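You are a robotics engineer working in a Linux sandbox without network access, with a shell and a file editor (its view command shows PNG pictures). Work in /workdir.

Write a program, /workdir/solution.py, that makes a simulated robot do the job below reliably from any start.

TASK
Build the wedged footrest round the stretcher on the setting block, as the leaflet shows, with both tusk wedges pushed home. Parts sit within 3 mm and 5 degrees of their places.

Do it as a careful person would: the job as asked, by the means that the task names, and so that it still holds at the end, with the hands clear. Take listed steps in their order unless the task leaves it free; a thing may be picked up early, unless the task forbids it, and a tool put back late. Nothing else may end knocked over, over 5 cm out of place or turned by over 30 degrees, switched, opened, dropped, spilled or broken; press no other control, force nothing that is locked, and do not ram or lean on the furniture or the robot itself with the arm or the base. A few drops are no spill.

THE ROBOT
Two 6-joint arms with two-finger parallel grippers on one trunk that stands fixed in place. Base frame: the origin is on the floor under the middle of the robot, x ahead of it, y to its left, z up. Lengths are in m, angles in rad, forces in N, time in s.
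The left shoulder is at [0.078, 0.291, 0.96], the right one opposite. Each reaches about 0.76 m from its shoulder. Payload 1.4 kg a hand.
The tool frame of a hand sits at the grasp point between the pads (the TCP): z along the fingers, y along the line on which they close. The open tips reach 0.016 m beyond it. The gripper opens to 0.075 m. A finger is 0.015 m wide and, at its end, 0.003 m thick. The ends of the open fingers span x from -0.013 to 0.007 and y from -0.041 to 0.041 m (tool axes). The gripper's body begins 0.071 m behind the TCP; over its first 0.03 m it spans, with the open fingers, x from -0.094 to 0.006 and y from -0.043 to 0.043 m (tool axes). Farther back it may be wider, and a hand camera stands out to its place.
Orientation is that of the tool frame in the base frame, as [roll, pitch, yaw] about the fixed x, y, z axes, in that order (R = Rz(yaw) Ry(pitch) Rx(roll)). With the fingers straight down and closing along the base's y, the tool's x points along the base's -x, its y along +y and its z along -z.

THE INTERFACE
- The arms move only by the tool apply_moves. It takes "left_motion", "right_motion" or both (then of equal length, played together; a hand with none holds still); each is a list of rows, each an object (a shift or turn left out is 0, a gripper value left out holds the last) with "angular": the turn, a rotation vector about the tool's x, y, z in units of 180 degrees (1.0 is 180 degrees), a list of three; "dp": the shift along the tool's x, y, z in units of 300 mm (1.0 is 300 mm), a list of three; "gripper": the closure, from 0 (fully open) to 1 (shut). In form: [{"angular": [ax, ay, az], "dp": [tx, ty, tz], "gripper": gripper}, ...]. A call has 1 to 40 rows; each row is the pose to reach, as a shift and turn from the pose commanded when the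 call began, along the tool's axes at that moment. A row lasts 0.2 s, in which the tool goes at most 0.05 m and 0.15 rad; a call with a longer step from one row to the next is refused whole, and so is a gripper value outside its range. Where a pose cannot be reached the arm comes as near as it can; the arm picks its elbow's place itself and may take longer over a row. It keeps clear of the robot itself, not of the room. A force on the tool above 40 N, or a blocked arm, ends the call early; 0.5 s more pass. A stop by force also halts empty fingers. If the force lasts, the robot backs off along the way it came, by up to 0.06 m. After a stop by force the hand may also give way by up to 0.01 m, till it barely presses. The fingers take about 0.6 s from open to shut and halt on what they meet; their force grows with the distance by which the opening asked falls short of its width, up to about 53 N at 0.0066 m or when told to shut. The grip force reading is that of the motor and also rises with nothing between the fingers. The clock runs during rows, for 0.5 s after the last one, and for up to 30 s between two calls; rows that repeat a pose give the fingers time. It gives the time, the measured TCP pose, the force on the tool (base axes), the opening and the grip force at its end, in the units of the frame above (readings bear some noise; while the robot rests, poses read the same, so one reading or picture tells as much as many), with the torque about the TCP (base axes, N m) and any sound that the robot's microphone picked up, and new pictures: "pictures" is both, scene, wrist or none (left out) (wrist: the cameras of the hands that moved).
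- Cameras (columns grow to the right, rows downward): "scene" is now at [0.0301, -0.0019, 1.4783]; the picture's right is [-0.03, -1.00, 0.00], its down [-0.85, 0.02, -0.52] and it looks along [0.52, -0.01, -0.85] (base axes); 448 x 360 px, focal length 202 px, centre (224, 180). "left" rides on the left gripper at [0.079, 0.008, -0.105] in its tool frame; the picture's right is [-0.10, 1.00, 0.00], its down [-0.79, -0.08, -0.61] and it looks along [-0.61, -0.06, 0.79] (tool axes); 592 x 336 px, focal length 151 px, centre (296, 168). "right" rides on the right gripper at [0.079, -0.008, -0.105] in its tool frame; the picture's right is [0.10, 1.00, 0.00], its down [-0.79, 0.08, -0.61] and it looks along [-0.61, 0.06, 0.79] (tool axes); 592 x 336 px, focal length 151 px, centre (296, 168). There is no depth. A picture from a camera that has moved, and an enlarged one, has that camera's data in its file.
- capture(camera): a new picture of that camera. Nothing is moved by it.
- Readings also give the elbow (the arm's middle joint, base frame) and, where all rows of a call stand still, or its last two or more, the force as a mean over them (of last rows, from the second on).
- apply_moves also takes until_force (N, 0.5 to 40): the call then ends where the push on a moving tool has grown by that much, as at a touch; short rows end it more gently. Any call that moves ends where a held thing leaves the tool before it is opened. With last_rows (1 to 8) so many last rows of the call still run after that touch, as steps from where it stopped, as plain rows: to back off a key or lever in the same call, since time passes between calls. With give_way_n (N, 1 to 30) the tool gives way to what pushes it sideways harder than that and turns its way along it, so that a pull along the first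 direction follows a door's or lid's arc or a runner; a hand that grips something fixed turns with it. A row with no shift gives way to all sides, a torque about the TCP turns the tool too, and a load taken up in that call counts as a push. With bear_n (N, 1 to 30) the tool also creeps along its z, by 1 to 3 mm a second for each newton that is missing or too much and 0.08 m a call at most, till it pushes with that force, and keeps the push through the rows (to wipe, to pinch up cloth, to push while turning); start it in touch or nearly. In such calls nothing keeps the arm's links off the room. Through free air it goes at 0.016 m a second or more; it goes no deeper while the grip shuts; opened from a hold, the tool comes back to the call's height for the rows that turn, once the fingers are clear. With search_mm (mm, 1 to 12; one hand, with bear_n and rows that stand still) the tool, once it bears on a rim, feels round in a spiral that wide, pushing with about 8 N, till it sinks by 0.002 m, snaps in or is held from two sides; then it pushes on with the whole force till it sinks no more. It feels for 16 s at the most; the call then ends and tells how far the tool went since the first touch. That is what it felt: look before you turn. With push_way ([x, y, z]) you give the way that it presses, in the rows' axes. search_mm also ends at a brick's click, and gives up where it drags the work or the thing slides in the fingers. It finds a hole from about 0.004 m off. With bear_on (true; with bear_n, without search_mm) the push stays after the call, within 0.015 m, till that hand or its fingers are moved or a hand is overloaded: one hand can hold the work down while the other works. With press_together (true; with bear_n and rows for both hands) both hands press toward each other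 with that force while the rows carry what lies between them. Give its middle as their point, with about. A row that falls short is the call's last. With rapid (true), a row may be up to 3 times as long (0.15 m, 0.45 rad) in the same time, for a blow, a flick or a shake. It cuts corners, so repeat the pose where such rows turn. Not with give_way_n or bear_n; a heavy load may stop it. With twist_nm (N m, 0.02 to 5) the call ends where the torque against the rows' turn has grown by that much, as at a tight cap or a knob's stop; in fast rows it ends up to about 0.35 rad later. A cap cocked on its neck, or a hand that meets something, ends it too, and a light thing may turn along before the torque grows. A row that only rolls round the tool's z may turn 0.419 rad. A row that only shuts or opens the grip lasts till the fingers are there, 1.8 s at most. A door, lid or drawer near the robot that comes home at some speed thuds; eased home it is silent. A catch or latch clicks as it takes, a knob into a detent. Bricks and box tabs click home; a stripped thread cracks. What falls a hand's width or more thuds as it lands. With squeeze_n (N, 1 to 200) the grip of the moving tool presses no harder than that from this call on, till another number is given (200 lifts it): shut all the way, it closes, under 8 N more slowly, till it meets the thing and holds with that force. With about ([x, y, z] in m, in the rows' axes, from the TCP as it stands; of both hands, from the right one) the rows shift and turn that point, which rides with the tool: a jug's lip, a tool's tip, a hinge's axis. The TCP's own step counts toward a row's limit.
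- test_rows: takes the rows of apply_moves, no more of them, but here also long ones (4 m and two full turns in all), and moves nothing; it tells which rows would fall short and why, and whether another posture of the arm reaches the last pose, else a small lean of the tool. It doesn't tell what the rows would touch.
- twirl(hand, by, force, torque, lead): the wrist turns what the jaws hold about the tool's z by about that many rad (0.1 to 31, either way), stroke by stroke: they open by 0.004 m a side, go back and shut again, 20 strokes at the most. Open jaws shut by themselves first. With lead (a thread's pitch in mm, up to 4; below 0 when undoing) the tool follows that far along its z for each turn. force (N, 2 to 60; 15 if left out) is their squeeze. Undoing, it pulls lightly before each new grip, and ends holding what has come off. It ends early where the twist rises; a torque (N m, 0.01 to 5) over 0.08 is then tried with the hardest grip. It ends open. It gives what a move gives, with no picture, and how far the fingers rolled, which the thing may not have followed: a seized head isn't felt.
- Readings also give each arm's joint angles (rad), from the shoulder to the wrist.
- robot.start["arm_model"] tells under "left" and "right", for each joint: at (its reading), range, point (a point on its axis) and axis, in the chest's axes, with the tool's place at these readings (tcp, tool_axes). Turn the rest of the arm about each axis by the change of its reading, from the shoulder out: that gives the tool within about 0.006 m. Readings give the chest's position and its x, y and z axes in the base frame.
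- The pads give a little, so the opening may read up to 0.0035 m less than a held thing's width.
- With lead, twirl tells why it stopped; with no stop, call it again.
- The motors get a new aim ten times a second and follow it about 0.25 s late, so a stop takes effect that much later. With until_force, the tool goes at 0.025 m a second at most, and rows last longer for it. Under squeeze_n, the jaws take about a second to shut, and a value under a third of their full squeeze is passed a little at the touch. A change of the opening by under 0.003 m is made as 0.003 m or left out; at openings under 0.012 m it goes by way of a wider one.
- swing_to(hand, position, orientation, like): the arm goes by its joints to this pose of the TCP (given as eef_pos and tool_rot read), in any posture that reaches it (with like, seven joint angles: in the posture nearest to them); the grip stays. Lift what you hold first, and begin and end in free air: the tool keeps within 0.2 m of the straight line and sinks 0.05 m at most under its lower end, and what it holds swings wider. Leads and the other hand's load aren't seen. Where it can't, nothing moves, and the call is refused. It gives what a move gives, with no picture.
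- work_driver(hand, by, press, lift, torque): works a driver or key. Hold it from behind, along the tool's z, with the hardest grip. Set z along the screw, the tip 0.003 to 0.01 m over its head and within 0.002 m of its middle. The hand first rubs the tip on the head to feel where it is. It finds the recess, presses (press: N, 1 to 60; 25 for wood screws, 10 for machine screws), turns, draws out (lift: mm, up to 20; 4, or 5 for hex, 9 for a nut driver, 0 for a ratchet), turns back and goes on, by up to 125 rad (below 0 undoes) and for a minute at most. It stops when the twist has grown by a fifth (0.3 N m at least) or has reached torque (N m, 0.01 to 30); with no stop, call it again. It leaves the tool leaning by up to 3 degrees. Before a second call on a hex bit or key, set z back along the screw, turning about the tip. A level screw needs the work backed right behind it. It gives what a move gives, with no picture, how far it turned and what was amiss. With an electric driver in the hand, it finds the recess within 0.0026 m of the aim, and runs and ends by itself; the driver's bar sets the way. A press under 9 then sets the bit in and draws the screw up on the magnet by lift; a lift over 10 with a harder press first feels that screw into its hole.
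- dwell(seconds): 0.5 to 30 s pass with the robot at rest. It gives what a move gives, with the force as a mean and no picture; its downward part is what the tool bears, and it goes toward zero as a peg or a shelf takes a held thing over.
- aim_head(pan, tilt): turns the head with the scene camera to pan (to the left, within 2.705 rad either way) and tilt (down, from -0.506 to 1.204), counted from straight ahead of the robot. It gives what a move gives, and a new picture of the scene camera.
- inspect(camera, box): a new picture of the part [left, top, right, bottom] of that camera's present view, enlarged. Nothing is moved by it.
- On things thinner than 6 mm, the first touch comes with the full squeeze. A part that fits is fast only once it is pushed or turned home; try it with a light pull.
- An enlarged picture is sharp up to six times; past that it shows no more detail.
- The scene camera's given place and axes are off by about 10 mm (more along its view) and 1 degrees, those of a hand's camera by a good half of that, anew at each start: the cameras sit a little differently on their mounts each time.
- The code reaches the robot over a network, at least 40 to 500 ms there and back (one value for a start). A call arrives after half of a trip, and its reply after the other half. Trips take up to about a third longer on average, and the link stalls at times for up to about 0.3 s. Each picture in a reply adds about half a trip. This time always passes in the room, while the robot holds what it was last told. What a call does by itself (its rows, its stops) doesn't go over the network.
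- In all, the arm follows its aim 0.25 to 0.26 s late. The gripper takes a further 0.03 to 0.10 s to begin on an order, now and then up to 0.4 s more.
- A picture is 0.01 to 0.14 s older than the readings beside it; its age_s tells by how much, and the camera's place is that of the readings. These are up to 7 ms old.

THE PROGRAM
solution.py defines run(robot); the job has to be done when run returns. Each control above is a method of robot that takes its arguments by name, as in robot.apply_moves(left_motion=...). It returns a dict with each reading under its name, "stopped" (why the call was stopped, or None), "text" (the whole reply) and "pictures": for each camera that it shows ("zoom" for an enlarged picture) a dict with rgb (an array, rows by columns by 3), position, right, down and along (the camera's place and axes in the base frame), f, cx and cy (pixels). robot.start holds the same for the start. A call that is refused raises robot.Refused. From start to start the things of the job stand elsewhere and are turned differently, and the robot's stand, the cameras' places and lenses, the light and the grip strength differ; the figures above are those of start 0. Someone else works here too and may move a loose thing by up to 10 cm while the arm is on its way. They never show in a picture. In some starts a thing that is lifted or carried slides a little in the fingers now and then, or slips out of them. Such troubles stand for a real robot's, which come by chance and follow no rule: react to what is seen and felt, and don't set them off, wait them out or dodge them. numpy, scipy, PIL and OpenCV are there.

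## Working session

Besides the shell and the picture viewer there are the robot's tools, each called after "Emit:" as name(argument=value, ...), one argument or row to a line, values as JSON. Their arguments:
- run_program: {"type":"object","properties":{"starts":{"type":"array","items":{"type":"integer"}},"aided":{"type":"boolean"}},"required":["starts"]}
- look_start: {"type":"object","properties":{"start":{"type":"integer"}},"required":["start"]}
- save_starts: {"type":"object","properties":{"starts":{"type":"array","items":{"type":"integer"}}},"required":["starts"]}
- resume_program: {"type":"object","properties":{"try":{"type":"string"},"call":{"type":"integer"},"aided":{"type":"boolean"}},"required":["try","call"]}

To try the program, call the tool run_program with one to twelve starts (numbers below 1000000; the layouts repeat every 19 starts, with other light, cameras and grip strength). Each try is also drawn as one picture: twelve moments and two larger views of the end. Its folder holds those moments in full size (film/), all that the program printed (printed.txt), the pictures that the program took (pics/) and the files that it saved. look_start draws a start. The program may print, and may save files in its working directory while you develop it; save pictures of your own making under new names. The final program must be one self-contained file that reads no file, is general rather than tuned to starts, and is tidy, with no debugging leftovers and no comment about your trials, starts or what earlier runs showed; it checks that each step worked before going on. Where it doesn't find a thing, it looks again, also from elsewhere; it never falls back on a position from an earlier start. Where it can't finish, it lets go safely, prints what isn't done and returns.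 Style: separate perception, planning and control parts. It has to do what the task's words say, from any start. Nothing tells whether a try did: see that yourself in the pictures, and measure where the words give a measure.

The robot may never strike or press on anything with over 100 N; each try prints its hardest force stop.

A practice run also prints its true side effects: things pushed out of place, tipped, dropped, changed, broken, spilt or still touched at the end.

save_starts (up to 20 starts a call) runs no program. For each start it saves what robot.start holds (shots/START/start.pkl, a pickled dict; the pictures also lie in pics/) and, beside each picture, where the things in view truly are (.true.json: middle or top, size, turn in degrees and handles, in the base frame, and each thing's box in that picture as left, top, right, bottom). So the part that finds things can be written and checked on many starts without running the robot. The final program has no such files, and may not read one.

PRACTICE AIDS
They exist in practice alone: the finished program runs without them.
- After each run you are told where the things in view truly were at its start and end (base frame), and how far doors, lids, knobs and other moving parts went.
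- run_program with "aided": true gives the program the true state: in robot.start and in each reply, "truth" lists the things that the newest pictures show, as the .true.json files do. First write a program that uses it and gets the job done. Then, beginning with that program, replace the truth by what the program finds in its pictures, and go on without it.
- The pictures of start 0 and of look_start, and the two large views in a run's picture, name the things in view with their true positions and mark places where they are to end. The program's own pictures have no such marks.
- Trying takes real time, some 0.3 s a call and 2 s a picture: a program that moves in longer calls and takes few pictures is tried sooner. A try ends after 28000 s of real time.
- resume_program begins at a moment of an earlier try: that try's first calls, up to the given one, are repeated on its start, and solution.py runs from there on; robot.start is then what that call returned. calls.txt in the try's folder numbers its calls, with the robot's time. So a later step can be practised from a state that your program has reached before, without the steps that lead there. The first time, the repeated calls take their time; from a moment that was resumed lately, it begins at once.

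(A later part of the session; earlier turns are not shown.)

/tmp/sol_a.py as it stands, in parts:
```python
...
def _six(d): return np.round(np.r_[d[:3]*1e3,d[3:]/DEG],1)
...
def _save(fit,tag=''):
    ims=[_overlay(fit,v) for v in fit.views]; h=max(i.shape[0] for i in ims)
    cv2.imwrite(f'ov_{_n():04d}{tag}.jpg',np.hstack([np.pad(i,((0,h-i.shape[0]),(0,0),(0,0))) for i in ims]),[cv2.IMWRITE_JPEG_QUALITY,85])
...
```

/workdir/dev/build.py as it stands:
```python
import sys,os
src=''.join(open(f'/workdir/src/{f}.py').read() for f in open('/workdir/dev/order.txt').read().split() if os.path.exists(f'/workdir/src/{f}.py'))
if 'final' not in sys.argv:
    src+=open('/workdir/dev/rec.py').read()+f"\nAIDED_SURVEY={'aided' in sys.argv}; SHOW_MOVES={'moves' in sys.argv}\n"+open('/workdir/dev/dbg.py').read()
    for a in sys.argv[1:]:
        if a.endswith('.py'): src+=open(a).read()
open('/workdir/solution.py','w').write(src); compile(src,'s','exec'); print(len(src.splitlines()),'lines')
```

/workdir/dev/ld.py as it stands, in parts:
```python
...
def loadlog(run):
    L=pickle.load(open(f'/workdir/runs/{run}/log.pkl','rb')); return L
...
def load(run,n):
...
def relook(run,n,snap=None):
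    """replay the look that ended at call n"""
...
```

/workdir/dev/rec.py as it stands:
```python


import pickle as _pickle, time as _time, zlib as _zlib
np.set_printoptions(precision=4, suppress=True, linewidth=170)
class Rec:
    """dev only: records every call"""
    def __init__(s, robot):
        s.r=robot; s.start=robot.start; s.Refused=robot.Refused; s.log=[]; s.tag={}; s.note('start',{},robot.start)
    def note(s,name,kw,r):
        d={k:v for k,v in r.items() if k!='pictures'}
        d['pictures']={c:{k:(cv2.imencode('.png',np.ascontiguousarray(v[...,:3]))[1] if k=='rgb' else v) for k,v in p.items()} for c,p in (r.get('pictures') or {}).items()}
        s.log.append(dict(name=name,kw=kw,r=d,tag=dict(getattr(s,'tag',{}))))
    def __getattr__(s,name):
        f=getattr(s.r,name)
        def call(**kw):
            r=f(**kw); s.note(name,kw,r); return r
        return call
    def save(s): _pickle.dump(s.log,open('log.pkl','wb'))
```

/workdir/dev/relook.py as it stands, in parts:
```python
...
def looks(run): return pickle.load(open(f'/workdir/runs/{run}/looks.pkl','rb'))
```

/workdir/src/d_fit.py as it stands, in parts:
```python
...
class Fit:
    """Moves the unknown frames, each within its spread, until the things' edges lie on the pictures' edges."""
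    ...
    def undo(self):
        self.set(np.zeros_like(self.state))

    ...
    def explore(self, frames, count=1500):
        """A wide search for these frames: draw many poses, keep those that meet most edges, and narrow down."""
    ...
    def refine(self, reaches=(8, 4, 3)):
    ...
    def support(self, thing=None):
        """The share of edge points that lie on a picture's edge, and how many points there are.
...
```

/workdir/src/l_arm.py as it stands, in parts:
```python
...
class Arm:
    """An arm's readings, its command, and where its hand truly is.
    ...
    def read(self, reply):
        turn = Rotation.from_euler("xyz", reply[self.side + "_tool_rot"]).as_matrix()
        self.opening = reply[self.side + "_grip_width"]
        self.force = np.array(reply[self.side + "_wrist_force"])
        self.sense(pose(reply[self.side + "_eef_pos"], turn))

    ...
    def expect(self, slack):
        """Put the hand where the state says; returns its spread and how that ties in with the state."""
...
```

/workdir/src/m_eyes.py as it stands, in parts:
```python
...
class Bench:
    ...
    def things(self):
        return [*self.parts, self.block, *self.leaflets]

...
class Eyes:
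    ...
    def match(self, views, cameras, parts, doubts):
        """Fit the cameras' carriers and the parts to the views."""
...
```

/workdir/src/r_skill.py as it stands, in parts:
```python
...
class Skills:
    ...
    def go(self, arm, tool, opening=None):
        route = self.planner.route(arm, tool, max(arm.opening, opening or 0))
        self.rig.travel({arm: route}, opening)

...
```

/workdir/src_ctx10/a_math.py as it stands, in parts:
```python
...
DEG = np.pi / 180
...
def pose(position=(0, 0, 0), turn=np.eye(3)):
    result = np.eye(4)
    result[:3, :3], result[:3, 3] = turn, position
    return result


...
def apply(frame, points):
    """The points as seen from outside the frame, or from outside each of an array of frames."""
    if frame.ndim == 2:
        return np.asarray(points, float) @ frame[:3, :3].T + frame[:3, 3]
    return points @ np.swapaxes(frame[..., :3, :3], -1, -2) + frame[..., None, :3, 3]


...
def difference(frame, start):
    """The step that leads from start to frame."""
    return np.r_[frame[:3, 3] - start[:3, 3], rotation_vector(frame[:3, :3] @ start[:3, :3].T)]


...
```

```bash
cd /workdir; cat src/d_fit.py | sed -n 100,360p
```

```text
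    """The shift along the way after which the points first meet the table or one of the things."""
    shifts = np.outer(np.arange(0, 0.4, 1.5 * MM), way)
    points = points + shifts[:, None]
    return shifts[np.argmax(np.minimum(gaps(points, things, 2 * MM), points[..., 2] - TABLE).min(axis=1) < 0)]


def camera_pose(picture):
    return pose(picture["position"], squared(np.array([picture["right"], picture["down"], picture["along"]]).T))


class View:
    """A picture with the frame of the camera that took it."""

    BINS, FINEST = 8, 0.25 * MM

    def __init__(self, picture, camera, screens=()):
        self.rgb = np.ascontiguousarray(picture["rgb"][..., :3], np.uint8)
        self.focal, self.centre = picture["f"], np.array([picture["cx"], picture["cy"]]) - 0.5
        self.camera, self.screens = camera, list(screens)
        self.size = np.array(self.rgb.shape[1::-1])
        self.tone = cv2.GaussianBlur(np.log(self.rgb.astype(np.float32) + 25), (0, 0), 0.7)
        self.edge_maps = {}

    def project(self, points):
        seen = apply(inverse(self.camera.world), points)
        depth = seen[..., 2]
        return self.centre + self.focal * seen[..., :2] / np.maximum(depth, 1e-3)[..., None], depth

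    def coarseness(self, depth):
        """How many pixels count as one: close by, they are finer than the shapes are known."""
        return np.maximum(1, self.focal * self.FINEST / np.maximum(depth, 0.01))

    def contains(self, pixels, depth, border=3):
        return (depth > 0.02) & np.all((pixels > border) & (pixels < self.size - 1 - border), axis=-1)

    def sample(self, image, pixels):
        pixels = np.asarray(pixels, np.float32)
        return cv2.remap(image, pixels[..., 0], pixels[..., 1], cv2.INTER_LINEAR, borderMode=cv2.BORDER_REPLICATE)

    def edge_map(self, reach):
        """For each direction, how near each pixel lies to a sharp edge that runs that way."""
        if reach not in self.edge_maps:
            along_u, along_v = (cv2.Sobel(self.tone, -1, *order, scale=1 / 8) for order in ((1, 0), (0, 1)))
            uu, vv, uv = (along_u ** 2).sum(2), (along_v ** 2).sum(2), (along_u * along_v).sum(2)
            strength = np.sqrt(uu + vv)
            strength = strength ** 2 / (strength ** 2 + 0.06 ** 2)
            norm = np.hypot(uu - vv, 2 * uv) + 1e-9
            maps = []
            for angle in np.arange(self.BINS) * 2 * np.pi / self.BINS:
                match = (np.cos(angle) * (uu - vv) + np.sin(angle) * 2 * uv) / norm
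                sharp = (strength * np.maximum(match, 0) ** 4).astype(np.float32)
                wide = cv2.dilate(sharp, np.ones((2 * (reach // 2) + 1,) * 2, np.uint8))
                maps.append(cv2.GaussianBlur(wide, (0, 0), max(0.6, reach / 2)))
            self.edge_maps[reach] = np.uint8(255 * np.array(maps))
        return self.edge_maps[reach]

    def edges_of(self, thing, others, pitch):
        """The thing's edge points that show here, about pitch pixels apart, as rows of Shape.samples."""
        world, eye = thing.world, self.camera.world[:3, 3]
        samples = thing.shape.samples
        sight = unit(apply(inverse(world), eye) - samples[:, :3])
        facing = np.c_[(sight * samples[:, 6:9]).sum(1), (sight * samples[:, 9:12]).sum(1)]
        shown = np.where(samples[:, 12] == OUTLINE_ONLY, facing.prod(axis=1) < 0, facing.max(axis=1) > 0.06)
        shown &= (samples[:, 12] != RIM) | (facing[:, 0] > 0.15)
        samples = samples[shown]
        points = apply(world, samples[:, :3])
        pixels, depth = self.project(points)
        ahead, _ = self.project(points + samples[:, 3:6] @ world[:3, :3].T * Shape.SPACING)
        length = np.linalg.norm(ahead - pixels, axis=1) * self.contains(pixels, depth)
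        length *= np.where(samples[:, 12] == RIM, 2, 1) / self.coarseness(depth)
        count = np.floor(np.cumsum(length) / pitch)
        chosen = np.diff(count, prepend=0) > 0
        samples, points = samples[chosen], points[chosen]
        for other in [*others, *self.screens]:
            if len(points) and other.shape is not None:
                margin = 1.0 * MM if other in self.screens and other is not thing else -0.4 * MM
                clear = ~hidden_by(other, eye, points, margin)
                samples, points = samples[clear], points[clear]
        return samples


class Edges:
    """Some edge points of one thing in one view, and the picture's edges found near them."""

    def __init__(self, view, thing, samples):
        self.view, self.thing, self.samples = view, thing, samples
        self.locate()

    def locate(self):
        world = self.thing.world
        self.points = apply(world, self.samples[:, :3])
        self.pixels, self.depth = self.view.project(self.points)
        camera = self.view.camera.world[:3, :3]
        ratio = (self.pixels - self.view.centre) / self.view.focal
        scale = self.view.focal / np.maximum(self.depth, 0.01)
        self.gain = (camera.T[None, :2] - ratio[:, :, None] * camera[:, 2]) * scale[:, None, None]
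        along = unit(np.einsum("nij,nj->ni", self.gain, self.samples[:, 3:6] @ world[:3, :3].T))
        self.across = np.c_[-along[:, 1], along[:, 0]]

    def jacobian(self, unknowns):
        """How the pixels move with each unknown."""
        blocks = []
        for frame, columns in unknowns.items():
            sign = int(self.thing.rides_on(frame)) - int(self.view.camera.rides_on(frame))
            if not sign:
                blocks.append(np.zeros((len(self.points), 2, columns.shape[1])))
                continue
            axes = np.eye(3) if frame.parent is None else frame.parent.world[:3, :3]
            lever = np.cross((self.points - frame.world[:3, 3])[:, None], self.gain)
            blocks.append(sign * (self.gain @ axes @ columns[:3] + lever @ axes @ columns[3:]))
        return np.concatenate(blocks, axis=2)

    def scores(self, unknowns, steps, reach, thinning):
        """How near the points come to edges of their own direction, after each of the steps."""
        gain = self.jacobian(unknowns)[::thinning].astype(np.float32)
        pixels = self.pixels[::thinning, :, None] + gain @ steps.T.astype(np.float32) + 0.5
        u, v = (np.clip(pixels[:, axis], 0, self.view.size[axis] - 1).astype(int) for axis in (0, 1))
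        angle = np.arctan2(self.across[::thinning, 1], self.across[::thinning, 0])
        bins = np.round(angle / np.pi * View.BINS).astype(int) % View.BINS
        return self.view.edge_map(reach)[bins[:, None], v, u] / np.float32(255)

    def search(self, reach, count=3):
        """Find the strongest steps in tone across each edge point, within reach pixels."""
        offsets, coarse = np.arange(-reach - 2, reach + 3), self.view.coarseness(self.depth)[:, None]
        line = self.pixels[:, None] + offsets[:, None] * (coarse * self.across)[:, None]
        along = (coarse * np.c_[self.across[:, 1], -self.across[:, 0]])[:, None]
        tone = sum(self.view.sample(self.view.tone, line + side * along) for side in (-1.5, 0, 1.5)) / 3
        slope = (tone[:, 2:] - tone[:, :-2]) / 2
        strength = np.linalg.norm(slope, axis=2)
        inward = np.einsum("nij,nj->ni", self.gain, self.samples[:, 9:12] @ self.thing.world[:3, :3].T)
        darker = slope.sum(axis=2) * np.sign((inward * self.across).sum(axis=1))[:, None] < 0
        strength *= np.where((self.samples[:, 12:] == RIM) & ~darker, 0.3, 1)
        before, middle, after = strength[:, :-2], strength[:, 1:-1], strength[:, 2:]
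        peaks = np.where((middle >= before) & (middle > after), middle, 0)
        best = np.argsort(-peaks, axis=1)[:, :count]
        pick = lambda table: np.take_along_axis(table, best, axis=1)
        fine = 0.5 * (pick(after) - pick(before)) / np.maximum(2 * pick(middle) - pick(before) - pick(after), 1e-6)
        self.normal = self.across / coarse
        self.found = best - reach + np.clip(fine, -0.5, 0.5) + (self.pixels * self.normal).sum(axis=1)[:, None]
        self.trust = pick(peaks) ** 2 / (pick(peaks) ** 2 + 0.04 ** 2)

    def misses(self, width):
        """For each point: how far off the matching edge lies, and the weight of that match."""
        offsets = self.found - (self.pixels * self.normal).sum(axis=1)[:, None]
        weights = self.trust * np.exp(-0.5 * (offsets / width) ** 2)
        total = weights.sum(axis=1)
        return (weights * offsets).sum(axis=1) / (total + 1e-9), total / (total + 0.25)


class Fit:
    """Moves the unknown frames, each within its spread, until the things' edges lie on the pictures' edges."""

    PIXEL_NOISE = 1.5
    REACHES = (32, 24, 16, 12, 9, 6, 4, 3, 2)

    def __init__(self, views, things, unknowns, others=(), pitch=6):
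        self.views, self.things, self.unknowns, self.pitch = views, list(things), unknowns, pitch
        self.others = self.things + [other for other in others if other not in self.things]
        self.starts = {frame: frame.local.copy() for frame in unknowns}
        self.state = np.zeros(sum(columns.shape[1] for columns in unknowns.values()))
        self.covariance = np.eye(len(self.state))
        self.edges = []

    def part_of(self, frame):
        first = 0
        for other, columns in self.unknowns.items():
            if other is frame:
                return slice(first, first + columns.shape[1])
            first += columns.shape[1]

    def set(self, state):
        self.state = state
        for frame, columns in self.unknowns.items():
            frame.local = stepped(self.starts[frame], columns @ state[self.part_of(frame)])

    def undo(self):
        self.set(np.zeros_like(self.state))

    def gather(self, pitch, things):
        pairs = ((view, thing, view.edges_of(thing, self.others, pitch)) for view in self.views for thing in things)
        self.edges = [Edges(*pair) for pair in pairs if len(pair[2])]
        return bool(self.edges)

    def explore(self, frames, count=1500):
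        """A wide search for these frames: draw many poses, keep those that meet most edges, and narrow down."""
        random, indices = np.random.default_rng(0), np.arange(len(self.state))
        active = np.concatenate([indices[self.part_of(frame)] for frame in frames])
        unknowns = {frame: self.unknowns[frame] for frame in frames}
        things = [thing for thing in self.things if any(thing.rides_on(frame) != view.camera.rides_on(frame)
                                                        for frame in frames for view in self.views)]
        if not self.gather(self.pitch * 1.5, things):
            return self
        wander = np.median(np.concatenate([np.linalg.norm(edges.jacobian(unknowns), axis=(1, 2))
                                           for edges in self.edges]))
        scatter = 1.2 * np.eye(len(active))
        for reach in (reach for reach in self.REACHES if reach < 1.3 * wander):
            thinning = max(1, sum(len(edges.samples) for edges in self.edges) // 350)
            steps = random.standard_normal((count, len(active))) @ scatter.T
            steps[0] = 0
            scores = np.vstack([edges.scores(unknowns, steps, reach, thinning) for edges in self.edges])
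            score = scores.mean(axis=0) - 0.004 * ((self.state[active] + steps) ** 2).sum(axis=1)
            best = steps[np.argsort(-score)[:count // 50]]
            scatter = np.linalg.cholesky(1.5 * np.atleast_2d(np.cov(best.T)) + 0.02 * scatter @ scatter.T)
            self.set(self.state + np.eye(len(indices))[:, active] @ best[:3].mean(axis=0))
            if not self.gather(self.pitch * 1.5, things):
                break
        return self

    def refine(self, reaches=(8, 4, 3)):
        for reach in reaches:
            if not self.gather(self.pitch, self.things):
                break
            for edges in self.edges:
                edges.search(reach)
            for width in np.geomspace(reach / 2, max(0.9, reach / 5), 4):
                normal, pull = np.eye(len(self.state)), -self.state
                for edges in self.edges:
                    gain = np.einsum("ni,nik->nk", edges.normal, edges.jacobian(self.unknowns))
                    offsets, weights = edges.misses(width)
                    weighted = gain.T * weights / max(self.PIXEL_NOISE, width) ** 2
                    normal, pull = normal + weighted @ gain, pull + weighted @ offsets
                self.covariance = np.linalg.inv(normal)
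                self.set(self.state + self.covariance @ pull)
                for edges in self.edges:
                    edges.locate()
        return self

    def hop(self, frame, stride=3.5 * MM):
        """Begin anew with the frame a stride off to each side, for as long as that leads to a plainly better fit."""
        part, steps = self.part_of(frame), np.linalg.pinv(self.unknowns[frame])[:, :3].T * stride
        best = self.merit(), self.state
        for _ in range(3):
            least, centre = best[0] + 0.04 * self.support()[1], best[1][part]
            for step in (*steps, *-steps):
                self.set(np.eye(len(self.state))[:, part] @ (centre + step))
                merit = self.refine((12, 8, 4, 3)).merit()
                if merit > max(least, best[0]):
                    best = merit, self.state
            self.set(best[1])
            self.refine((3,))
            if best[0] < least:
                break

    def support(self, thing=None):
        """The share of edge points that lie on a picture's edge, and how many points there are.

        The few edges across a long thing count for more than the many along it.
        """
        chosen = [edges for edges in self.edges if thing in (None, edges.thing)]
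        if not chosen:
            return 0.0, 0
        met = np.concatenate([edges.misses(1.2)[1] for edges in chosen]) > 0.45
        ways = np.concatenate([np.abs(edges.samples[:, 3:6]).argmax(axis=1) for edges in chosen])
        return float(np.average(met, weights=np.bincount(ways)[ways] ** -0.6)), len(met)

    def merit(self, thing=None):
        """About how many more edge points lie on a picture's edge than don't."""
        share, points = self.support(thing)
        return (2 * share - 1) * points
```

```bash
cd /workdir; python3 dev/build.py moves; cat > dev/t48.py <<'E'
exec(open('/workdir/dev/ld.py').read())
import os; os.chdir('/tmp')
run='031_start128'
S=pickle.load(open(f'/workdir/runs/{run}/snaps.pkl','rb'))
K=pickle.load(open(f'/workdir/runs/{run}/looks.pkl','rb'))
L=loadlog(run)
for s in S:
    if s['arm']=='right' and s['n']<260:
        a=s['arms'][1]; rr=[l['r'] for l in L[:s['n']+1] if 'left_joint angles' in l['r']][-1]
        print(s['n'],np.round(a['state']/Arm.STATE_SPREAD,1)[:14],'sd',np.round(np.sqrt(np.diag(a['covariance']))/Arm.STATE_SPREAD,2)[:6],np.round(rr['right_joint angles'],2))
E
python3 dev/t48.py
```

```text
2679 lines
21 [ 0.   0.   0.   0.   0.   0.   0.6  0.  -0.5  0.   0.   0.   0.   0. ] sd [1. 1. 1. 1. 1. 1.] [ 0.33  0.2   0.    1.78  1.32  1.77 -0.87]
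23 [ 0.3 -0.2 -0.2  0.7  0.5 -0.4  0.8  0.4 -0.  -0.1 -0.2 -0.  -0.  -0.3] sd [0.87 0.74 0.81 0.51 0.38 0.3 ] [0.3  0.19 0.   1.75 1.19 1.56 0.32]
54 [ 0.9 -0.2 -0.2  1.   0.5 -0.2  1.   0.5  0.  -0.2 -0.2  1.1 -0.1 -0.1] sd [0.78 0.73 0.8  0.42 0.28 0.26] [ 0.    0.53  0.    1.44  0.84  1.37 -0.52]
56 [ 1.2 -0.1 -0.3  1.1  0.5 -0.1  1.1  0.4  0.1  0.2 -0.3  1.1 -0.1 -0.2] sd [0.4  0.58 0.74 0.39 0.22 0.16] [ 0.    0.54  0.    1.49  0.77  1.37 -0.53]
63 [ 1.1 -0.1 -0.2  1.   0.5 -0.1  1.1  0.5  0.1  0.2 -0.3  1.2 -0.1 -0.3] sd [0.36 0.56 0.72 0.38 0.21 0.15] [ 0.    0.53  0.    1.3   0.98  1.36 -0.53]
65 [ 1.1 -0.1 -0.3  1.   0.6 -0.1  1.1  0.5  0.1  0.2 -0.2  1.2 -0.1 -0.3] sd [0.35 0.55 0.7  0.36 0.2  0.15] [0.18 0.74 0.   1.   1.03 1.6  0.17]
67 [ 1.1 -0.2 -0.1  0.9  0.6 -0.1  1.1  0.5  0.2  0.4 -0.2  1.  -0.  -0.2] sd [0.28 0.5  0.62 0.34 0.19 0.14] [0.18 0.75 0.   1.25 0.74 1.6  0.18]
74 [ 1.1 -0.1 -0.1  0.9  0.6 -0.1  1.1  0.5  0.3  0.4 -0.2  1.   0.  -0.2] sd [0.26 0.48 0.6  0.31 0.18 0.14] [0.19 0.78 0.   1.27 0.7  1.61 0.18]
80 [ 1.1 -0.1 -0.1  0.9  0.6 -0.1  1.1  0.5  0.3  0.4 -0.2  1.   0.  -0.2] sd [0.26 0.48 0.6  0.31 0.18 0.14] [0.22 0.8  0.   1.25 0.71 1.62 0.22]
87 [ 1.1 -0.1 -0.1  0.9  0.6 -0.1  1.1  0.5  0.3  0.4 -0.2  1.   0.  -0.2] sd [0.26 0.48 0.6  0.31 0.18 0.14] [0.29 0.84 0.   1.18 0.74 1.64 0.28]
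96 [ 1.1 -0.1 -0.1  0.9  0.6 -0.1  1.1  0.5  0.3  0.4 -0.2  1.   0.  -0.2] sd [0.26 0.48 0.6  0.31 0.18 0.14] [0.31 0.84 0.   1.17 0.75 1.64 0.3 ]
106 [ 1.1 -0.1 -0.1  0.9  0.6 -0.1  1.1  0.5  0.3  0.4 -0.2  1.   0.  -0.2] sd [0.26 0.48 0.6  0.31 0.18 0.14] [0.3  0.82 0.   0.96 0.98 1.65 0.3 ]
110 [ 1.2 -0.2 -0.1  0.9  0.6 -0.1  1.   0.4  0.3  0.4 -0.1  1.   0.  -0.3] sd [0.24 0.45 0.57 0.3  0.16 0.13] [0.13 0.1  0.   2.15 0.82 1.2  1.7 ]
112 [ 1.2 -0.5  0.2  0.9  0.6 -0.1  1.1  0.5  0.2  0.5  0.1  1.  -0.5 -0.1] sd [0.19 0.4  0.52 0.26 0.14 0.12] [0.12 0.25 0.   2.28 0.54 1.19 1.68]
120 [ 1.2 -0.5  0.1  1.   0.7 -0.1  1.1  0.5  0.   0.5  0.   0.9 -0.5 -0.1] sd [0.18 0.39 0.46 0.2  0.14 0.12] [0.11 0.1  0.   2.14 0.83 1.18 1.71]
122 [ 1.1 -0.5  0.1  1.   0.7 -0.1  1.2  0.6 -0.1  0.5 -0.   1.  -0.5 -0.1] sd [0.18 0.39 0.46 0.21 0.14 0.12] [0.04 0.92 0.   0.88 1.29 1.2  1.62]
127 [ 1.2 -0.5  0.1  1.   0.7 -0.1  1.2  0.6 -0.   0.5  0.   1.  -0.6 -0.1] sd [0.18 0.35 0.37 0.18 0.13 0.12] [0.05 0.94 0.   0.97 1.18 1.22 1.63]
136 [ 1.2 -0.6  0.2  1.   0.7 -0.1  1.2  0.6 -0.1  0.4  0.1  1.  -0.5 -0.1] sd [0.17 0.34 0.35 0.18 0.13 0.12] [0.05 0.97 0.   1.07 1.05 1.2  1.63]
143 [ 1.2 -0.6  0.2  1.   0.7 -0.1  1.2  0.6 -0.1  0.4  0.1  1.  -0.5 -0.1] sd [0.17 0.34 0.35 0.18 0.13 0.12] [0.05 0.92 0.   0.89 1.27 1.19 1.63]
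185 [ 1.2 -0.6  0.2  1.   0.7 -0.1  1.2  0.6 -0.   0.4  0.1  1.  -0.5 -0.2] sd [0.17 0.33 0.34 0.17 0.13 0.12] [-0.32  0.07  0.    2.27 -0.08  1.31 -0.2 ]
187 [ 1.2 -0.4  0.1  1.   0.7 -0.1  1.1  0.5  0.1  0.4 -0.1  1.  -0.5  0. ] sd [0.16 0.3  0.3  0.16 0.11 0.12] [-0.31  0.41  0.    2.43 -0.59  1.3  -0.21]
194 [ 1.2 -0.4  0.2  0.9  0.7 -0.1  1.1  0.5  0.2  0.5 -0.1  1.  -0.5 -0.1] sd [0.16 0.28 0.24 0.13 0.11 0.12] [-0.31  0.07  0.    2.28 -0.1   1.31 -0.21]
196 [ 1.2 -0.4  0.2  0.9  0.7 -0.1  1.1  0.5  0.2  0.4 -0.2  1.  -0.5 -0.1] sd [0.15 0.27 0.24 0.13 0.11 0.12] [ 0.19  1.11  0.    0.5   1.2   0.71 -1.28]
201 [ 1.3 -0.2 -0.   1.   0.6 -0.   1.   0.4  0.2  0.  -0.1  1.1 -0.1 -0. ] sd [0.15 0.26 0.23 0.12 0.1  0.12] [ 0.2   1.13  0.    0.59  1.09  0.7  -1.27]
207 [ 1.3 -0.3 -0.   1.   0.7 -0.1  1.   0.5  0.2  0.5 -0.3  0.9 -0.1  0.2] sd [0.14 0.25 0.22 0.12 0.1  0.12] [ 0.19  1.2   0.    0.52  1.11  0.7  -1.27]
220 [ 1.3 -0.2 -0.1  1.   0.7 -0.1  1.   0.4  0.2  0.5 -0.3  0.9  0.1  0.3] sd [0.14 0.25 0.22 0.12 0.1  0.12] [ 0.19  1.2   0.    0.38  1.26  0.7  -1.26]
223 [ 1.3 -0.1 -0.3  1.   0.7 -0.1  0.9  0.4  0.1  0.4 -0.3  0.9  0.3  0.3] sd [0.14 0.24 0.22 0.12 0.1  0.12] [ 0.4   0.61  0.    1.36  0.87  0.88 -1.16]
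237 [ 1.3 -0.1 -0.3  1.   0.7 -0.1  0.9  0.4  0.1  0.4 -0.3  0.9  0.3  0.3] sd [0.14 0.24 0.22 0.12 0.1  0.12] [0.56 0.08 0.   1.79 0.93 1.72 0.46]
241 [ 1.3 -0.1 -0.3  1.   0.7 -0.1  0.9  0.4  0.2  0.6 -0.2  0.9  0.4  0.3] sd [0.13 0.22 0.21 0.12 0.09 0.12] [ 0.4   0.59  0.    1.4   0.86  0.9  -1.15]
243 [ 1.2 -0.1 -0.4  1.1  0.7 -0.1  0.9  0.5  0.1  0.6 -0.2  0.9  0.2  0.2] sd [0.13 0.21 0.2  0.12 0.09 0.12] [ 0.41  0.74  0.    1.6   0.5   0.9  -1.15]
250 [ 1.2 -0.1 -0.4  1.1  0.7 -0.1  0.9  0.5  0.1  0.6 -0.2  0.9  0.2  0.2] sd [0.13 0.21 0.19 0.11 0.09 0.12] [ 0.41  0.61  0.    1.39  0.86  0.89 -1.16]
255 [ 1.2 -0.1 -0.4  1.1  0.7 -0.1  0.9  0.5  0.1  0.6 -0.2  0.9  0.2  0.2] sd [0.13 0.21 0.19 0.11 0.09 0.12] [ 0.41  0.65  0.    1.52  0.68  0.89 -1.16]
```

```bash
cd /workdir; grep -nE '^\[(23[5-9]|24[0-5])\]' runs/031_start128/dbg.txt | cut -c1-230; cat > dev/t48.py <<'E'
exec(open('/workdir/dev/ld.py').read())
import os; os.chdir('/tmp')
run='031_start128'
L=loadlog(run)
for n in range(219,226):
    l=L[n]; r=l['r']; print(n,l.get('name'),{k:(v if k not in ('left_motion','right_motion') else len(v)) for k,v in (l.get('a') or l.get('k') or {}).items()},r.get('clock'),r.get('right_eef_pos'),r.get('right_tool_rot'),[ (k,np.round(p['position'],4),p.get('age_s')) for k,p in r.get('pictures',{}).items()])
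print(L[223].keys())
J=relook(run,224); so=sys.stdout
arm=J.rig.arms[1]
col,ties=arm.expect(1); print(np.round(np.linalg.norm(col[:3],axis=1)*1e3,1),np.round(np.linalg.norm(col[3:],axis=1)/DEG,2))
J.go(); f=J.eyes.last
for w in (2.5,5,10):
    g=Fit(f.views,f.things,{arm.hand:w*col},J.bench.things()); g.explore([arm.hand]).refine(); print(w,g.support(),_six(difference(arm.hand.local,g.starts[arm.hand])),[ (p.name,np.round(g.support(p),2)) for p in g.things]); _save(g,f'w{w}'); g.undo()
E
python3 dev/t48.py; ls /tmp/ov_*w*
```

```text
189:[235] map None
190:[235] >> seek peg holder
191:[235] contest peg holder 7 [407.   1.] kind 0 [344. -35. 751.] tilt 1 (2s)
192:[238] look r hand[ 0.9 -0.2  0.5  0.1 -0.  -0.2] str:1.00/66 leg:0.98/77 rai:1.00/117 tre:1.00/175 leg:0.96/73 rai:0.94/63 tre:0.98/155 wed:1.00/10 |   (0.8s)
193:[240] contest peg holder 7 [1103.81    1.  ] kind 0 [344. -34. 750.] tilt 1 (3s)
195:[240] found s(551,-37,-89) p(344,-34,-91) r(453,23,96) t(444,241,4) t(477,333,176)
196:[240] plan rail [453.  23. 756.] ('right', array([-65.,   0.,   8.]), 'tilt', 40, 'yaw', 96, 91, 'lean', 0, 1, 'drop', 0) (1.1s)
197:[242] look r hand[ 1.3 -0.1  0.3  0.  -0.  -0.1] str:0.94/84 peg:0.99/129 rai:1.00/86 tre:0.99/65 leg:0.97/164 rai:0.93/67 tre:1.00/40 peg:1.00/13 peg:1.00/13 peg:1.00/19 peg:1.00/10 |   (1.0s)
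198:[243]   move r err[ 0.8  0.2  3.6 -0.2 -0.4 -0.2] lag[-0.5 -0.1 -2.2  0.1  0.2  0.1]
199:[244] look r hand[ 0.5 -0.2  0.2 -0.  -0.1 -0. ] peg:1.00/128 leg:1.00/35 rai:0.98/106 tre:0.98/40 leg:1.00/15 tre:1.00/16 peg:0.67/13 peg:1.00/15 peg:1.00/21 |   (0.9s)
200:[245]   move r err[ 0.7  0.6  1.6  0.2 -0.1 -0.1] lag[-0.9 -0.5 -3.1 -0.   0.3  0.2]
219 apply_moves {} 432.4 [0.6032, -0.093, 0.8874] [-3.013, 0.909, -1.473] []
220 apply_moves {} 433.8 [0.594, -0.0965, 0.908] [-3.034, 0.908, -1.494] []
221 inspect {} None None None [('zoom', array([ 0.6008, -0.2293,  0.9106]), 0.136)]
222 inspect {} None None None [('zoom', array([0.028 , 0.0001, 1.4762]), 0.108)]
223 apply_moves {} 438.7 [0.4663, -0.0482, 0.9123] [-3.098, 0.74, -1.454] []
224 inspect {} None None None [('zoom', array([ 0.4877, -0.1765,  0.9397]), 0.121)]
225 apply_moves {} 443.5 [0.4663, -0.0477, 0.9124] [-3.096, 0.736, -1.452] []
dict_keys(['name', 'kw', 'r', 'tag'])
[1.  1.  0.9] [0.2  0.2  0.19]
[0] look r hand[0. 0. 0. 0. 0. 0.] str:0.81/81 peg:0.29/134 rai:0.85/74 tre:0.80/65 leg:0.44/163 rai:0.54/57 tre:0.42/36 peg:0.12/11 peg:0.57/13 peg:0.38/18 |  LOST ['peg holder'] (2.5s)
2.5 (0.4468768687043424, 664) [-1.5 -4.5 -2.4  0.8 -0.2 -0.4] [('stretcher', array([ 0.79, 80.  ])), ('peg holder', array([  0.22, 130.  ])), ('rail', array([ 0.33, 85.  ])), ('tread', array([ 0.67, 67.  ])), ('leg', array([  0.46, 162.  ])), ('rail', array([ 0.5, 58. ])), ('tread', array([ 0.48, 39.  ])), ('peg', array([ 0.08, 10.  ])), ('peg', array([ 0.36, 14.  ])), ('peg', array([ 0.38, 19.  ])), ('wedge', array([0., 0.]))]
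5 (0.4995340541237692, 720) [17.7 -4.3  1.1 -1.4 -1.8  0.8] [('stretcher', array([ 0.61, 86.  ])), ('peg holder', array([  0.68, 142.  ])), ('rail', array([  0.54, 121.  ])), ('tread', array([ 0.6, 61. ])), ('leg', array([  0.37, 153.  ])), ('rail', array([ 0.58, 83.  ])), ('tread', array([ 0.23, 34.  ])), ('peg', array([ 0.18, 11.  ])), ('peg', array([ 0.2, 12. ])), ('peg', array([ 0.37, 17.  ])), ('wedge', array([0., 0.]))]
10 (0.9680978079667383, 748) [26.1  7.3 26.4  1.8 -4.   0.1] [('stretcher', array([ 0.93, 71.  ])), ('peg holder', array([  0.98, 123.  ])), ('rail', array([  0.94, 121.  ])), ('tread', array([ 1., 65.])), ('leg', array([  0.96, 163.  ])), ('rail', array([  0.94, 108.  ])), ('tread', array([ 1., 53.])), ('peg', array([ 1., 11.])), ('peg', array([ 0.95, 14.  ])), ('peg', array([ 1., 19.])), ('wedge', array([0., 0.]))]
/tmp/ov_0000w10.jpg
/tmp/ov_0000w2.5.jpg
/tmp/ov_0000w5.jpg
```

```bash
cd /workdir; cat > dev/t48.py <<'E'
exec(open('/workdir/dev/ld.py').read())
run='031_start128'
L=loadlog(run)
r=L[220]['r']; T0=pose(r['right_eef_pos'],Rotation.from_euler('xyz',r['right_tool_rot']).as_matrix())
for row in L[223]['kw']['right_motion']:
    print(np.round(apply(T0,np.array(row['dp'])*0.3)*1e3),np.round(np.array(row['angular'])*180,1))
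print(L[223]['r']['text']); print(L[224]['r']['text']); print(L[222]['r']['text'])
E
python3 dev/t48.py; grep -E '^(22[0-5])' runs/031_start128/calls.txt | cut -c1-200
```

```text
[585. -88. 910.] [-0.7  1.  -0.1]
[566. -74. 912.] [-2.   2.9 -0.3]
[533. -59. 913.] [-3.7  5.5 -0.6]
[498. -51. 911.] [-5.   7.9 -1.1]
[474. -48. 908.] [-5.8  9.4 -1.4]
[462. -48. 907.] [-6.1 10.1 -1.6]
clock: 438.7
left_eef_pos: [0.1507, 0.551, 0.9988]
left_tool_rot: [-3.137, 0.0, -2.091]
left_wrist_force: [-0.6, 0.8, -0.2]
left_wrist_torque: [0.02, 0.01, 0.04]
left_grip_width: 0.0189
left_grasp_force: 0.1
left_joint angles: [-1.203, 0.148, 0.0, 1.592, 1.403, 1.566, -0.15]
left_elbow: [0.081, 0.355, 1.221]
right_eef_pos: [0.4663, -0.0482, 0.9123]
right_tool_rot: [-3.098, 0.74, -1.454]
right_wrist_force: [-0.4, 0.1, 0.4]
right_wrist_torque: [0.04, -0.01, 0.05]
right_grip_width: 0.0262
right_grasp_force: 0.0
right_joint angles: [0.398, 0.614, 0.0, 1.358, 0.869, 0.883, -1.164]
right_elbow: [0.219, -0.233, 1.1759]
right joints allow a turn about the tool's z of: [3.316, -0.873]
chest position: [-0.0001, -0.0001, 0.9601]
chest axes: [[1.0, 0.0, 0.0], [0.0, 1.0, 0.0], [0.0, 0.0, 1.0]]
head pan, tilt: [0.002, 1.051]
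1.87 times; it has an f, cx and cy of its own
4.98 times; it has an f, cx and cy of its own
220 433.8 s apply_moves
221 434.1 s inspect
222 434.5 s inspect
223 438.7 s apply_moves
224 439.0 s inspect
225 443.5 s apply_moves
```

```bash
cd /workdir; cat > dev/t49.py <<'E'
import re,glob,pickle,numpy as np,sys
rows=[]
for d in sorted(glob.glob('/workdir/runs/029_start*')+glob.glob('/workdir/runs/03[01]_start*')):
    L=pickle.load(open(d+'/log.pkl','rb'))
    for line in open(d+'/dbg.txt'):
        m=re.match(r'\[(\d+)\] look (\w) hand\[([^\]]*)\](.*)',line)
        if not m: continue
        n=int(m[1]); side='left' if m[2]=='l' else 'right'; h=np.array(m[3].split(),float)
        if n<70: continue
        k=n
        while L[k]['name']=='inspect': k-=1
        if L[k]['name']!='apply_moves' or side+'_motion' not in L[k]['kw']: continue
        j=k-1
        while 'left_joint angles' not in L[j]['r']: j-=1
        dq=np.array(L[k]['r'][side+'_joint angles'])-np.array(L[j]['r'][side+'_joint angles'])
        mo=L[k]['kw'][side+'_motion']; last=np.linalg.norm(np.array(mo[-1]['dp'])-np.array(mo[-2]['dp']))*300 if len(mo)>1 else 0
        age=L[k+1]['r']['pictures']['zoom'].get('age_s')
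        calls=[l.split() for l in open(d+'/calls.txt')]; tm={int(c[0]):float(c[1]) for c in calls if c[0].isdigit()}
        rows.append((np.linalg.norm(h[:3]),d[-12:],n,h,len(mo),round(last,1),age,round(tm[k+1]-tm[k],1),np.round(dq[[0,1,3,4,5,6]],2),round(L[k]['r'][side+'_joint angles'][3],2),'LOST' in m[4]))
    del L
pickle.dump(rows,open('/tmp/rows.pkl','wb'))
print(len(rows)); a=np.array([r[0] for r in rows]); t=np.array([r[5]>3 for r in rows])
print('after travel',np.percentile(a[t],[50,90,99]),t.sum(),'other',np.percentile(a[~t],[50,90,99]))
for r in sorted(rows,key=lambda r:-r[0])[:28]: print(*r[1:])
E
python3 dev/t49.py
```

```text
1735
after travel [0.82462113 1.92327514 8.00006172] 448 other [0.64031242 1.51261017 3.86980115]
031_start147 222 [-10.9  -1.4 -14.3  -0.7   2.4   0.1] 19 8.0 0.087 0.2 [ 0.49  1.07 -1.84  1.35 -0.61 -1.08] 0.44 False
031_start147 255 [ 3.3  0.9 12.2  0.7 -2.9 -0.1] 3 0.0 0.099 0.3 [ 0.   -0.01 -0.07  0.1   0.    0.  ] 0.24 False
030_start131 512 [ -6.1  -0.8 -10.2  -0.3   1.5  -0.3] 4 10.1 0.045 0.2 [-0.01 -0.44  0.96 -0.63 -0.03  0.  ] 1.37 False
031_start133 230 [ 5.6  0.5  9.3  0.6 -1.5 -0.2] 3 0.0 0.052 0.1 [-0.   -0.12  0.18 -0.02 -0.   -0.  ] 0.58 False
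031_start136 392 [-6.2 -4.4 -6.8  0.3  1.5  0.1] 33 10.2 0.047 0.2 [ 0.27  0.31 -0.73  1.04 -1.34 -1.95] 0.4 False
031_start136 72 [ 4.6  7.8 -3.   1.4 -0.5  0.4] 21 14.3 0.027 0.2 [ 1.78  0.53 -0.17 -1.18  0.43  0.54] 1.42 False
031_start152 208 [-5.4 -1.4 -6.2 -0.4  0.9  0.1] 25 6.4 0.038 0.3 [ 0.43  1.04 -1.77  1.14 -1.12 -1.43] 0.49 False
030_start128 189 [-4.9 -0.6 -5.8 -0.2  0.9  0.1] 19 8.0 0.129 0.3 [ 0.49  1.06 -1.79  1.24 -0.64 -1.06] 0.48 False
030_start131 228 [ 3.9 -0.6  4.7 -0.2 -0.7 -0. ] 28 10.2 0.017 0.2 [-0.85  0.02 -0.18  0.69 -1.4  -2.34] 0.42 False
030_start134 211 [-3.7 -2.2 -3.9 -0.7  0.2  0.1] 22 8.8 0.048 0.4 [ 0.8   1.2  -1.77  0.76 -0.48 -0.99] 0.53 False
031_start133 194 [-4.1 -1.2 -3.9 -0.2  0.5  0.1] 25 6.5 0.026 0.1 [ 0.43  1.04 -1.78  1.17 -1.11 -1.43] 0.48 False
029_start126 257 [ 2.8 -2.2  4.1 -0.3 -0.3  0.1] 7 9.4 0.045 0.0 [-0.16  0.6  -1.14  0.61 -0.04 -0.16] 0.38 False
031_start150 104 [ 0.   4.9 -0.5  0.4 -0.1  0. ] 7 1.7 0.04 0.0 [ 0.   -0.01  0.01 -0.01 -0.01  0.  ] 1.18 False
030_start131 108 [ 0.3  4.7 -0.   0.3 -0.1  0. ] 7 1.7 0.031 0.2 [ 0.    0.01 -0.01  0.01 -0.    0.  ] 1.18 False
031_start152 110 [ 0.7  4.4 -1.4  0.6 -0.1  0.1] 7 1.9 0.038 0.3 [-0.  0. -0.  0. -0.  0.] 1.29 False
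031_start147 227 [-3.9  0.4 -2.4 -0.2  0.2  0.1] 7 2.5 0.111 0.3 [-0.   -0.05  0.09 -0.04 -0.   -0.  ] 0.47 False
029_start117 121 [-0.   4.2  0.3  0.3 -0.2  0.1] 7 2.4 0.027 0.3 [-0.    0.   -0.01  0.01 -0.01  0.  ] 1.22 False
031_start147 257 [ 3.4  0.5  2.3  0.2 -0.5 -0.1] 6 12.4 0.092 0.2 [ 0.21 -0.66  1.14 -0.49  0.2   0.12] 1.37 False
029_start126 95 [ 0.6  4.  -0.2  0.5 -0.   0.2] 7 2.0 0.025 0.1 [-0.01  0.    0.    0.   -0.01  0.  ] 1.51 False
031_start128 96 [ 0.8  3.9 -0.5  0.4  0.1  0.3] 7 2.0 0.116 0.2 [-0.   -0.01  0.01 -0.01 -0.    0.  ] 1.12 False
029_start125 93 [ 0.6  3.9 -0.7  0.2  0.1  0.1] 7 1.5 0.03 0.4 [ 0.  0. -0.  0.  0. -0.] 1.09 False
029_start127 121 [-0.1  3.9 -0.8  0.2 -0.1  0.1] 7 1.5 0.035 0.1 [ 0.    0.   -0.01  0.    0.    0.  ] 1.13 False
030_start131 236 [-2.8  0.5 -2.7 -0.1  0.6  0. ] 7 1.5 0.019 0.3 [-0.   -0.    0.01 -0.   -0.    0.  ] 0.75 False
031_start136 145 [ 0.5  3.7 -1.2  0.3 -0.1  0.4] 7 2.4 0.03 0.3 [-0.   -0.    0.01 -0.01  0.    0.  ] 1.2 False
031_start136 324 [ 1.1  0.1  3.7 -0.7 -0.2  0.1] 10 1.0 0.02 0.2 [ 0.    0.   -0.    0.01  0.    0.  ] 1.07 False
029_start122 92 [ 0.8  3.6 -1.1  0.5  0.   0.2] 7 1.7 0.031 0.4 [ 0.   -0.    0.01 -0.    0.    0.  ] 1.28 False
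031_start128 197 [-3.  -0.4 -2.2 -0.1  0.3  0.1] 19 7.9 0.137 0.3 [ 0.5   1.04 -1.78  1.3  -0.61 -1.07] 0.5 False
031_start133 95 [ 0.9  3.5 -0.8  0.3 -0.1  0.1] 7 1.9 0.027 0.1 [ 0. -0.  0. -0.  0.  0.] 1.3 False
```

```bash
cd /workdir; python3 - <<'E'
import pickle
L=pickle.load(open('runs/031_start128/log.pkl','rb'))
print(L[224]['kw'])
rows=L[223]['kw']
open('solution.py','w').write('''
import numpy as np, cv2, pickle
ROWS=%r
BOX=%r
def shots(robot,tag):
    ims=[]
    for i in range(6):
        if i==4: robot.dwell(seconds=1.0)
        if i==5: robot.apply_moves(right_motion=[{"dp":[0,0,0]}]*2)
        p=robot.inspect(camera="right",box=BOX)["pictures"]["zoom"]; ims.append(p)
    g=[np.float32(cv2.cvtColor(p["rgb"][...,:3].astype(np.uint8),cv2.COLOR_RGB2GRAY)) for p in ims]
    for p,a in zip(ims,g):
        fl=cv2.calcOpticalFlowFarneback(np.uint8(g[-1]),np.uint8(a),None,0.5,5,31,3,7,1.5,0)
        print(tag,p.get("age_s"),np.round(p["position"],4),"diff",round(float(np.abs(a-g[-1]).mean()),2),"flow",np.round(np.percentile(np.linalg.norm(fl,axis=2),[50,90]),2))
def run(robot):
    r=robot.apply_moves(**ROWS); print(r["text"])
    shots(robot,"A")
'''%(rows,L[224]['kw']['box']))
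E
cat solution.py | head -5 | cut -c1-200
```

```text
{'camera': 'right', 'box': [151, 0, 468, 180]}

import numpy as np, cv2, pickle
ROWS={'right_motion': [{'dp': [-0.02310613520224325, 0.02822468737868992, 0.016775035599435606], 'angular': [-0.004068193613043523, 0.005597706348158453, -0.0003783871618940342], 'gripper': 0.65333333
BOX=[151, 0, 468, 180]
def shots(robot,tag):
```

Emit:
resume_program(
  try="031_start128",
  call=222,
  aided=true,
)

```text
start 128: the program ran to its end; ended at 443 s after 9 calls; force stops 0; side effects: none; picture: runs/032_start128/film.png
truly, at the start (base frame, m): leg board middle [0.599, 0.147, 0.8], turned -84.0 degrees; tusk wedge middle [0.348, 0.065, 0.777], turned -91.0 degrees; notched rail middle [0.454, 0.012, 0.756], turned 95.0 degrees; tread board middle [0.449, 0.229, 0.749], turned 3.0 degrees; leg board middle [0.508, -0.287, 0.8], turned -57.0 degrees; tusk wedge middle [0.342, -0.159, 0.777], turned -91.0 degrees; notched rail middle [0.509, -0.391, 0.756], turned 1.0 degrees; tread board middle [0.484, 0.32, 0.749], turned -5.0 degrees; walnut peg middle [0.347, 0.022, 0.766], turned -91.0 degrees; walnut peg middle [0.346, -0.022, 0.766], turned -91.0 degrees; walnut peg middle [0.345, -0.066, 0.766], turned -91.0 degrees; walnut peg middle [0.343, -0.11, 0.766], turned -91.0 degrees; peg holder middle [0.345, -0.044, 0.749], turned -91.0 degrees; tenoned stretcher middle [0.551, -0.05, 0.799], turned -90.0 degrees
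truly, at the end (base frame, m): leg board middle [0.551, 0.05, 0.8], turned -90.0 degrees; tusk wedge middle [0.552, 0.068, 0.805], turned 90.0 degrees; notched rail middle [0.454, 0.012, 0.756], turned 95.0 degrees; tread board middle [0.449, 0.229, 0.749], turned 3.0 degrees; leg board middle [0.551, -0.15, 0.8], turned -90.0 degrees; tusk wedge middle [0.551, -0.168, 0.805], turned -90.0 degrees; notched rail middle [0.603, -0.05, 0.844], turned 90.0 degrees; tread board middle [0.484, 0.32, 0.749], turned -5.0 degrees; walnut peg middle [0.346, 0.022, 0.766], turned -92.0 degrees; walnut peg middle [0.345, -0.022, 0.766], turned -92.0 degrees; walnut peg middle [0.344, -0.066, 0.766], turned -92.0 degrees; walnut peg middle [0.342, -0.11, 0.766], turned -92.0 degrees; tenoned stretcher middle [0.551, -0.05, 0.799], turned -90.0 degrees; peg holder middle [0.344, -0.044, 0.749], turned -92.0 degrees; leaflet middle [0.804, -0.193, 0.873], turned -96.0 degrees
clock: 436.7
left_eef_pos: [0.1506, 0.5509, 0.9987]
left_tool_rot: [-3.136, 0.0, -2.091]
left_wrist_force: [0.1, 0.1, -0.3]
left_wrist_torque: [0.0, 0.02, -0.01]
left_grip_width: 0.0189
left_grasp_force: 0.0
left_joint angles: [-1.203, 0.148, 0.0, 1.592, 1.403, 1.566, -0.152]
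left_elbow: [0.081, 0.3549, 1.2209]
right_eef_pos: [0.4657, -0.0482, 0.9123]
right_tool_rot: [-3.096, 0.739, -1.452]
right_wrist_force: [3.5, 0.5, 0.6]
right_wrist_torque: [0.02, 0.03, 0.0]
right_grip_width: 0.0262
right_grasp_force: 0.1
right_joint angles: [0.4, 0.613, 0.0, 1.36, 0.867, 0.887, -1.162]
right_elbow: [0.2178, -0.2332, 1.1758]
right joints allow a turn about the tool's z of: [3.316, -0.873]
chest position: [-0.0001, -0.0001, 0.9601]
chest axes: [[1.0, 0.0, 0.0], [0.0, 1.0, 0.0], [0.0, 0.0, 1.0]]
head pan, tilt: [0.002, 1.051]
A 0.136 [ 0.4857 -0.1767  0.9371] diff 53.58 flow [11.35 32.56]
A 0.121 [ 0.487  -0.1765  0.9384] diff 44.04 flow [18.21 39.69]
A 0.14 [ 0.4852 -0.1771  0.9365] diff 17.84 flow [1.09 2.31]
A 0.125 [ 0.4852 -0.1771  0.9365] diff 5.31 flow [0.63 1.19]
A 0.142 [ 0.485  -0.1772  0.9363] diff 6.38 flow [0.28 0.69]
A 0.119 [ 0.4849 -0.1772  0.9362] diff 0.0 flow [0. 0.]
```

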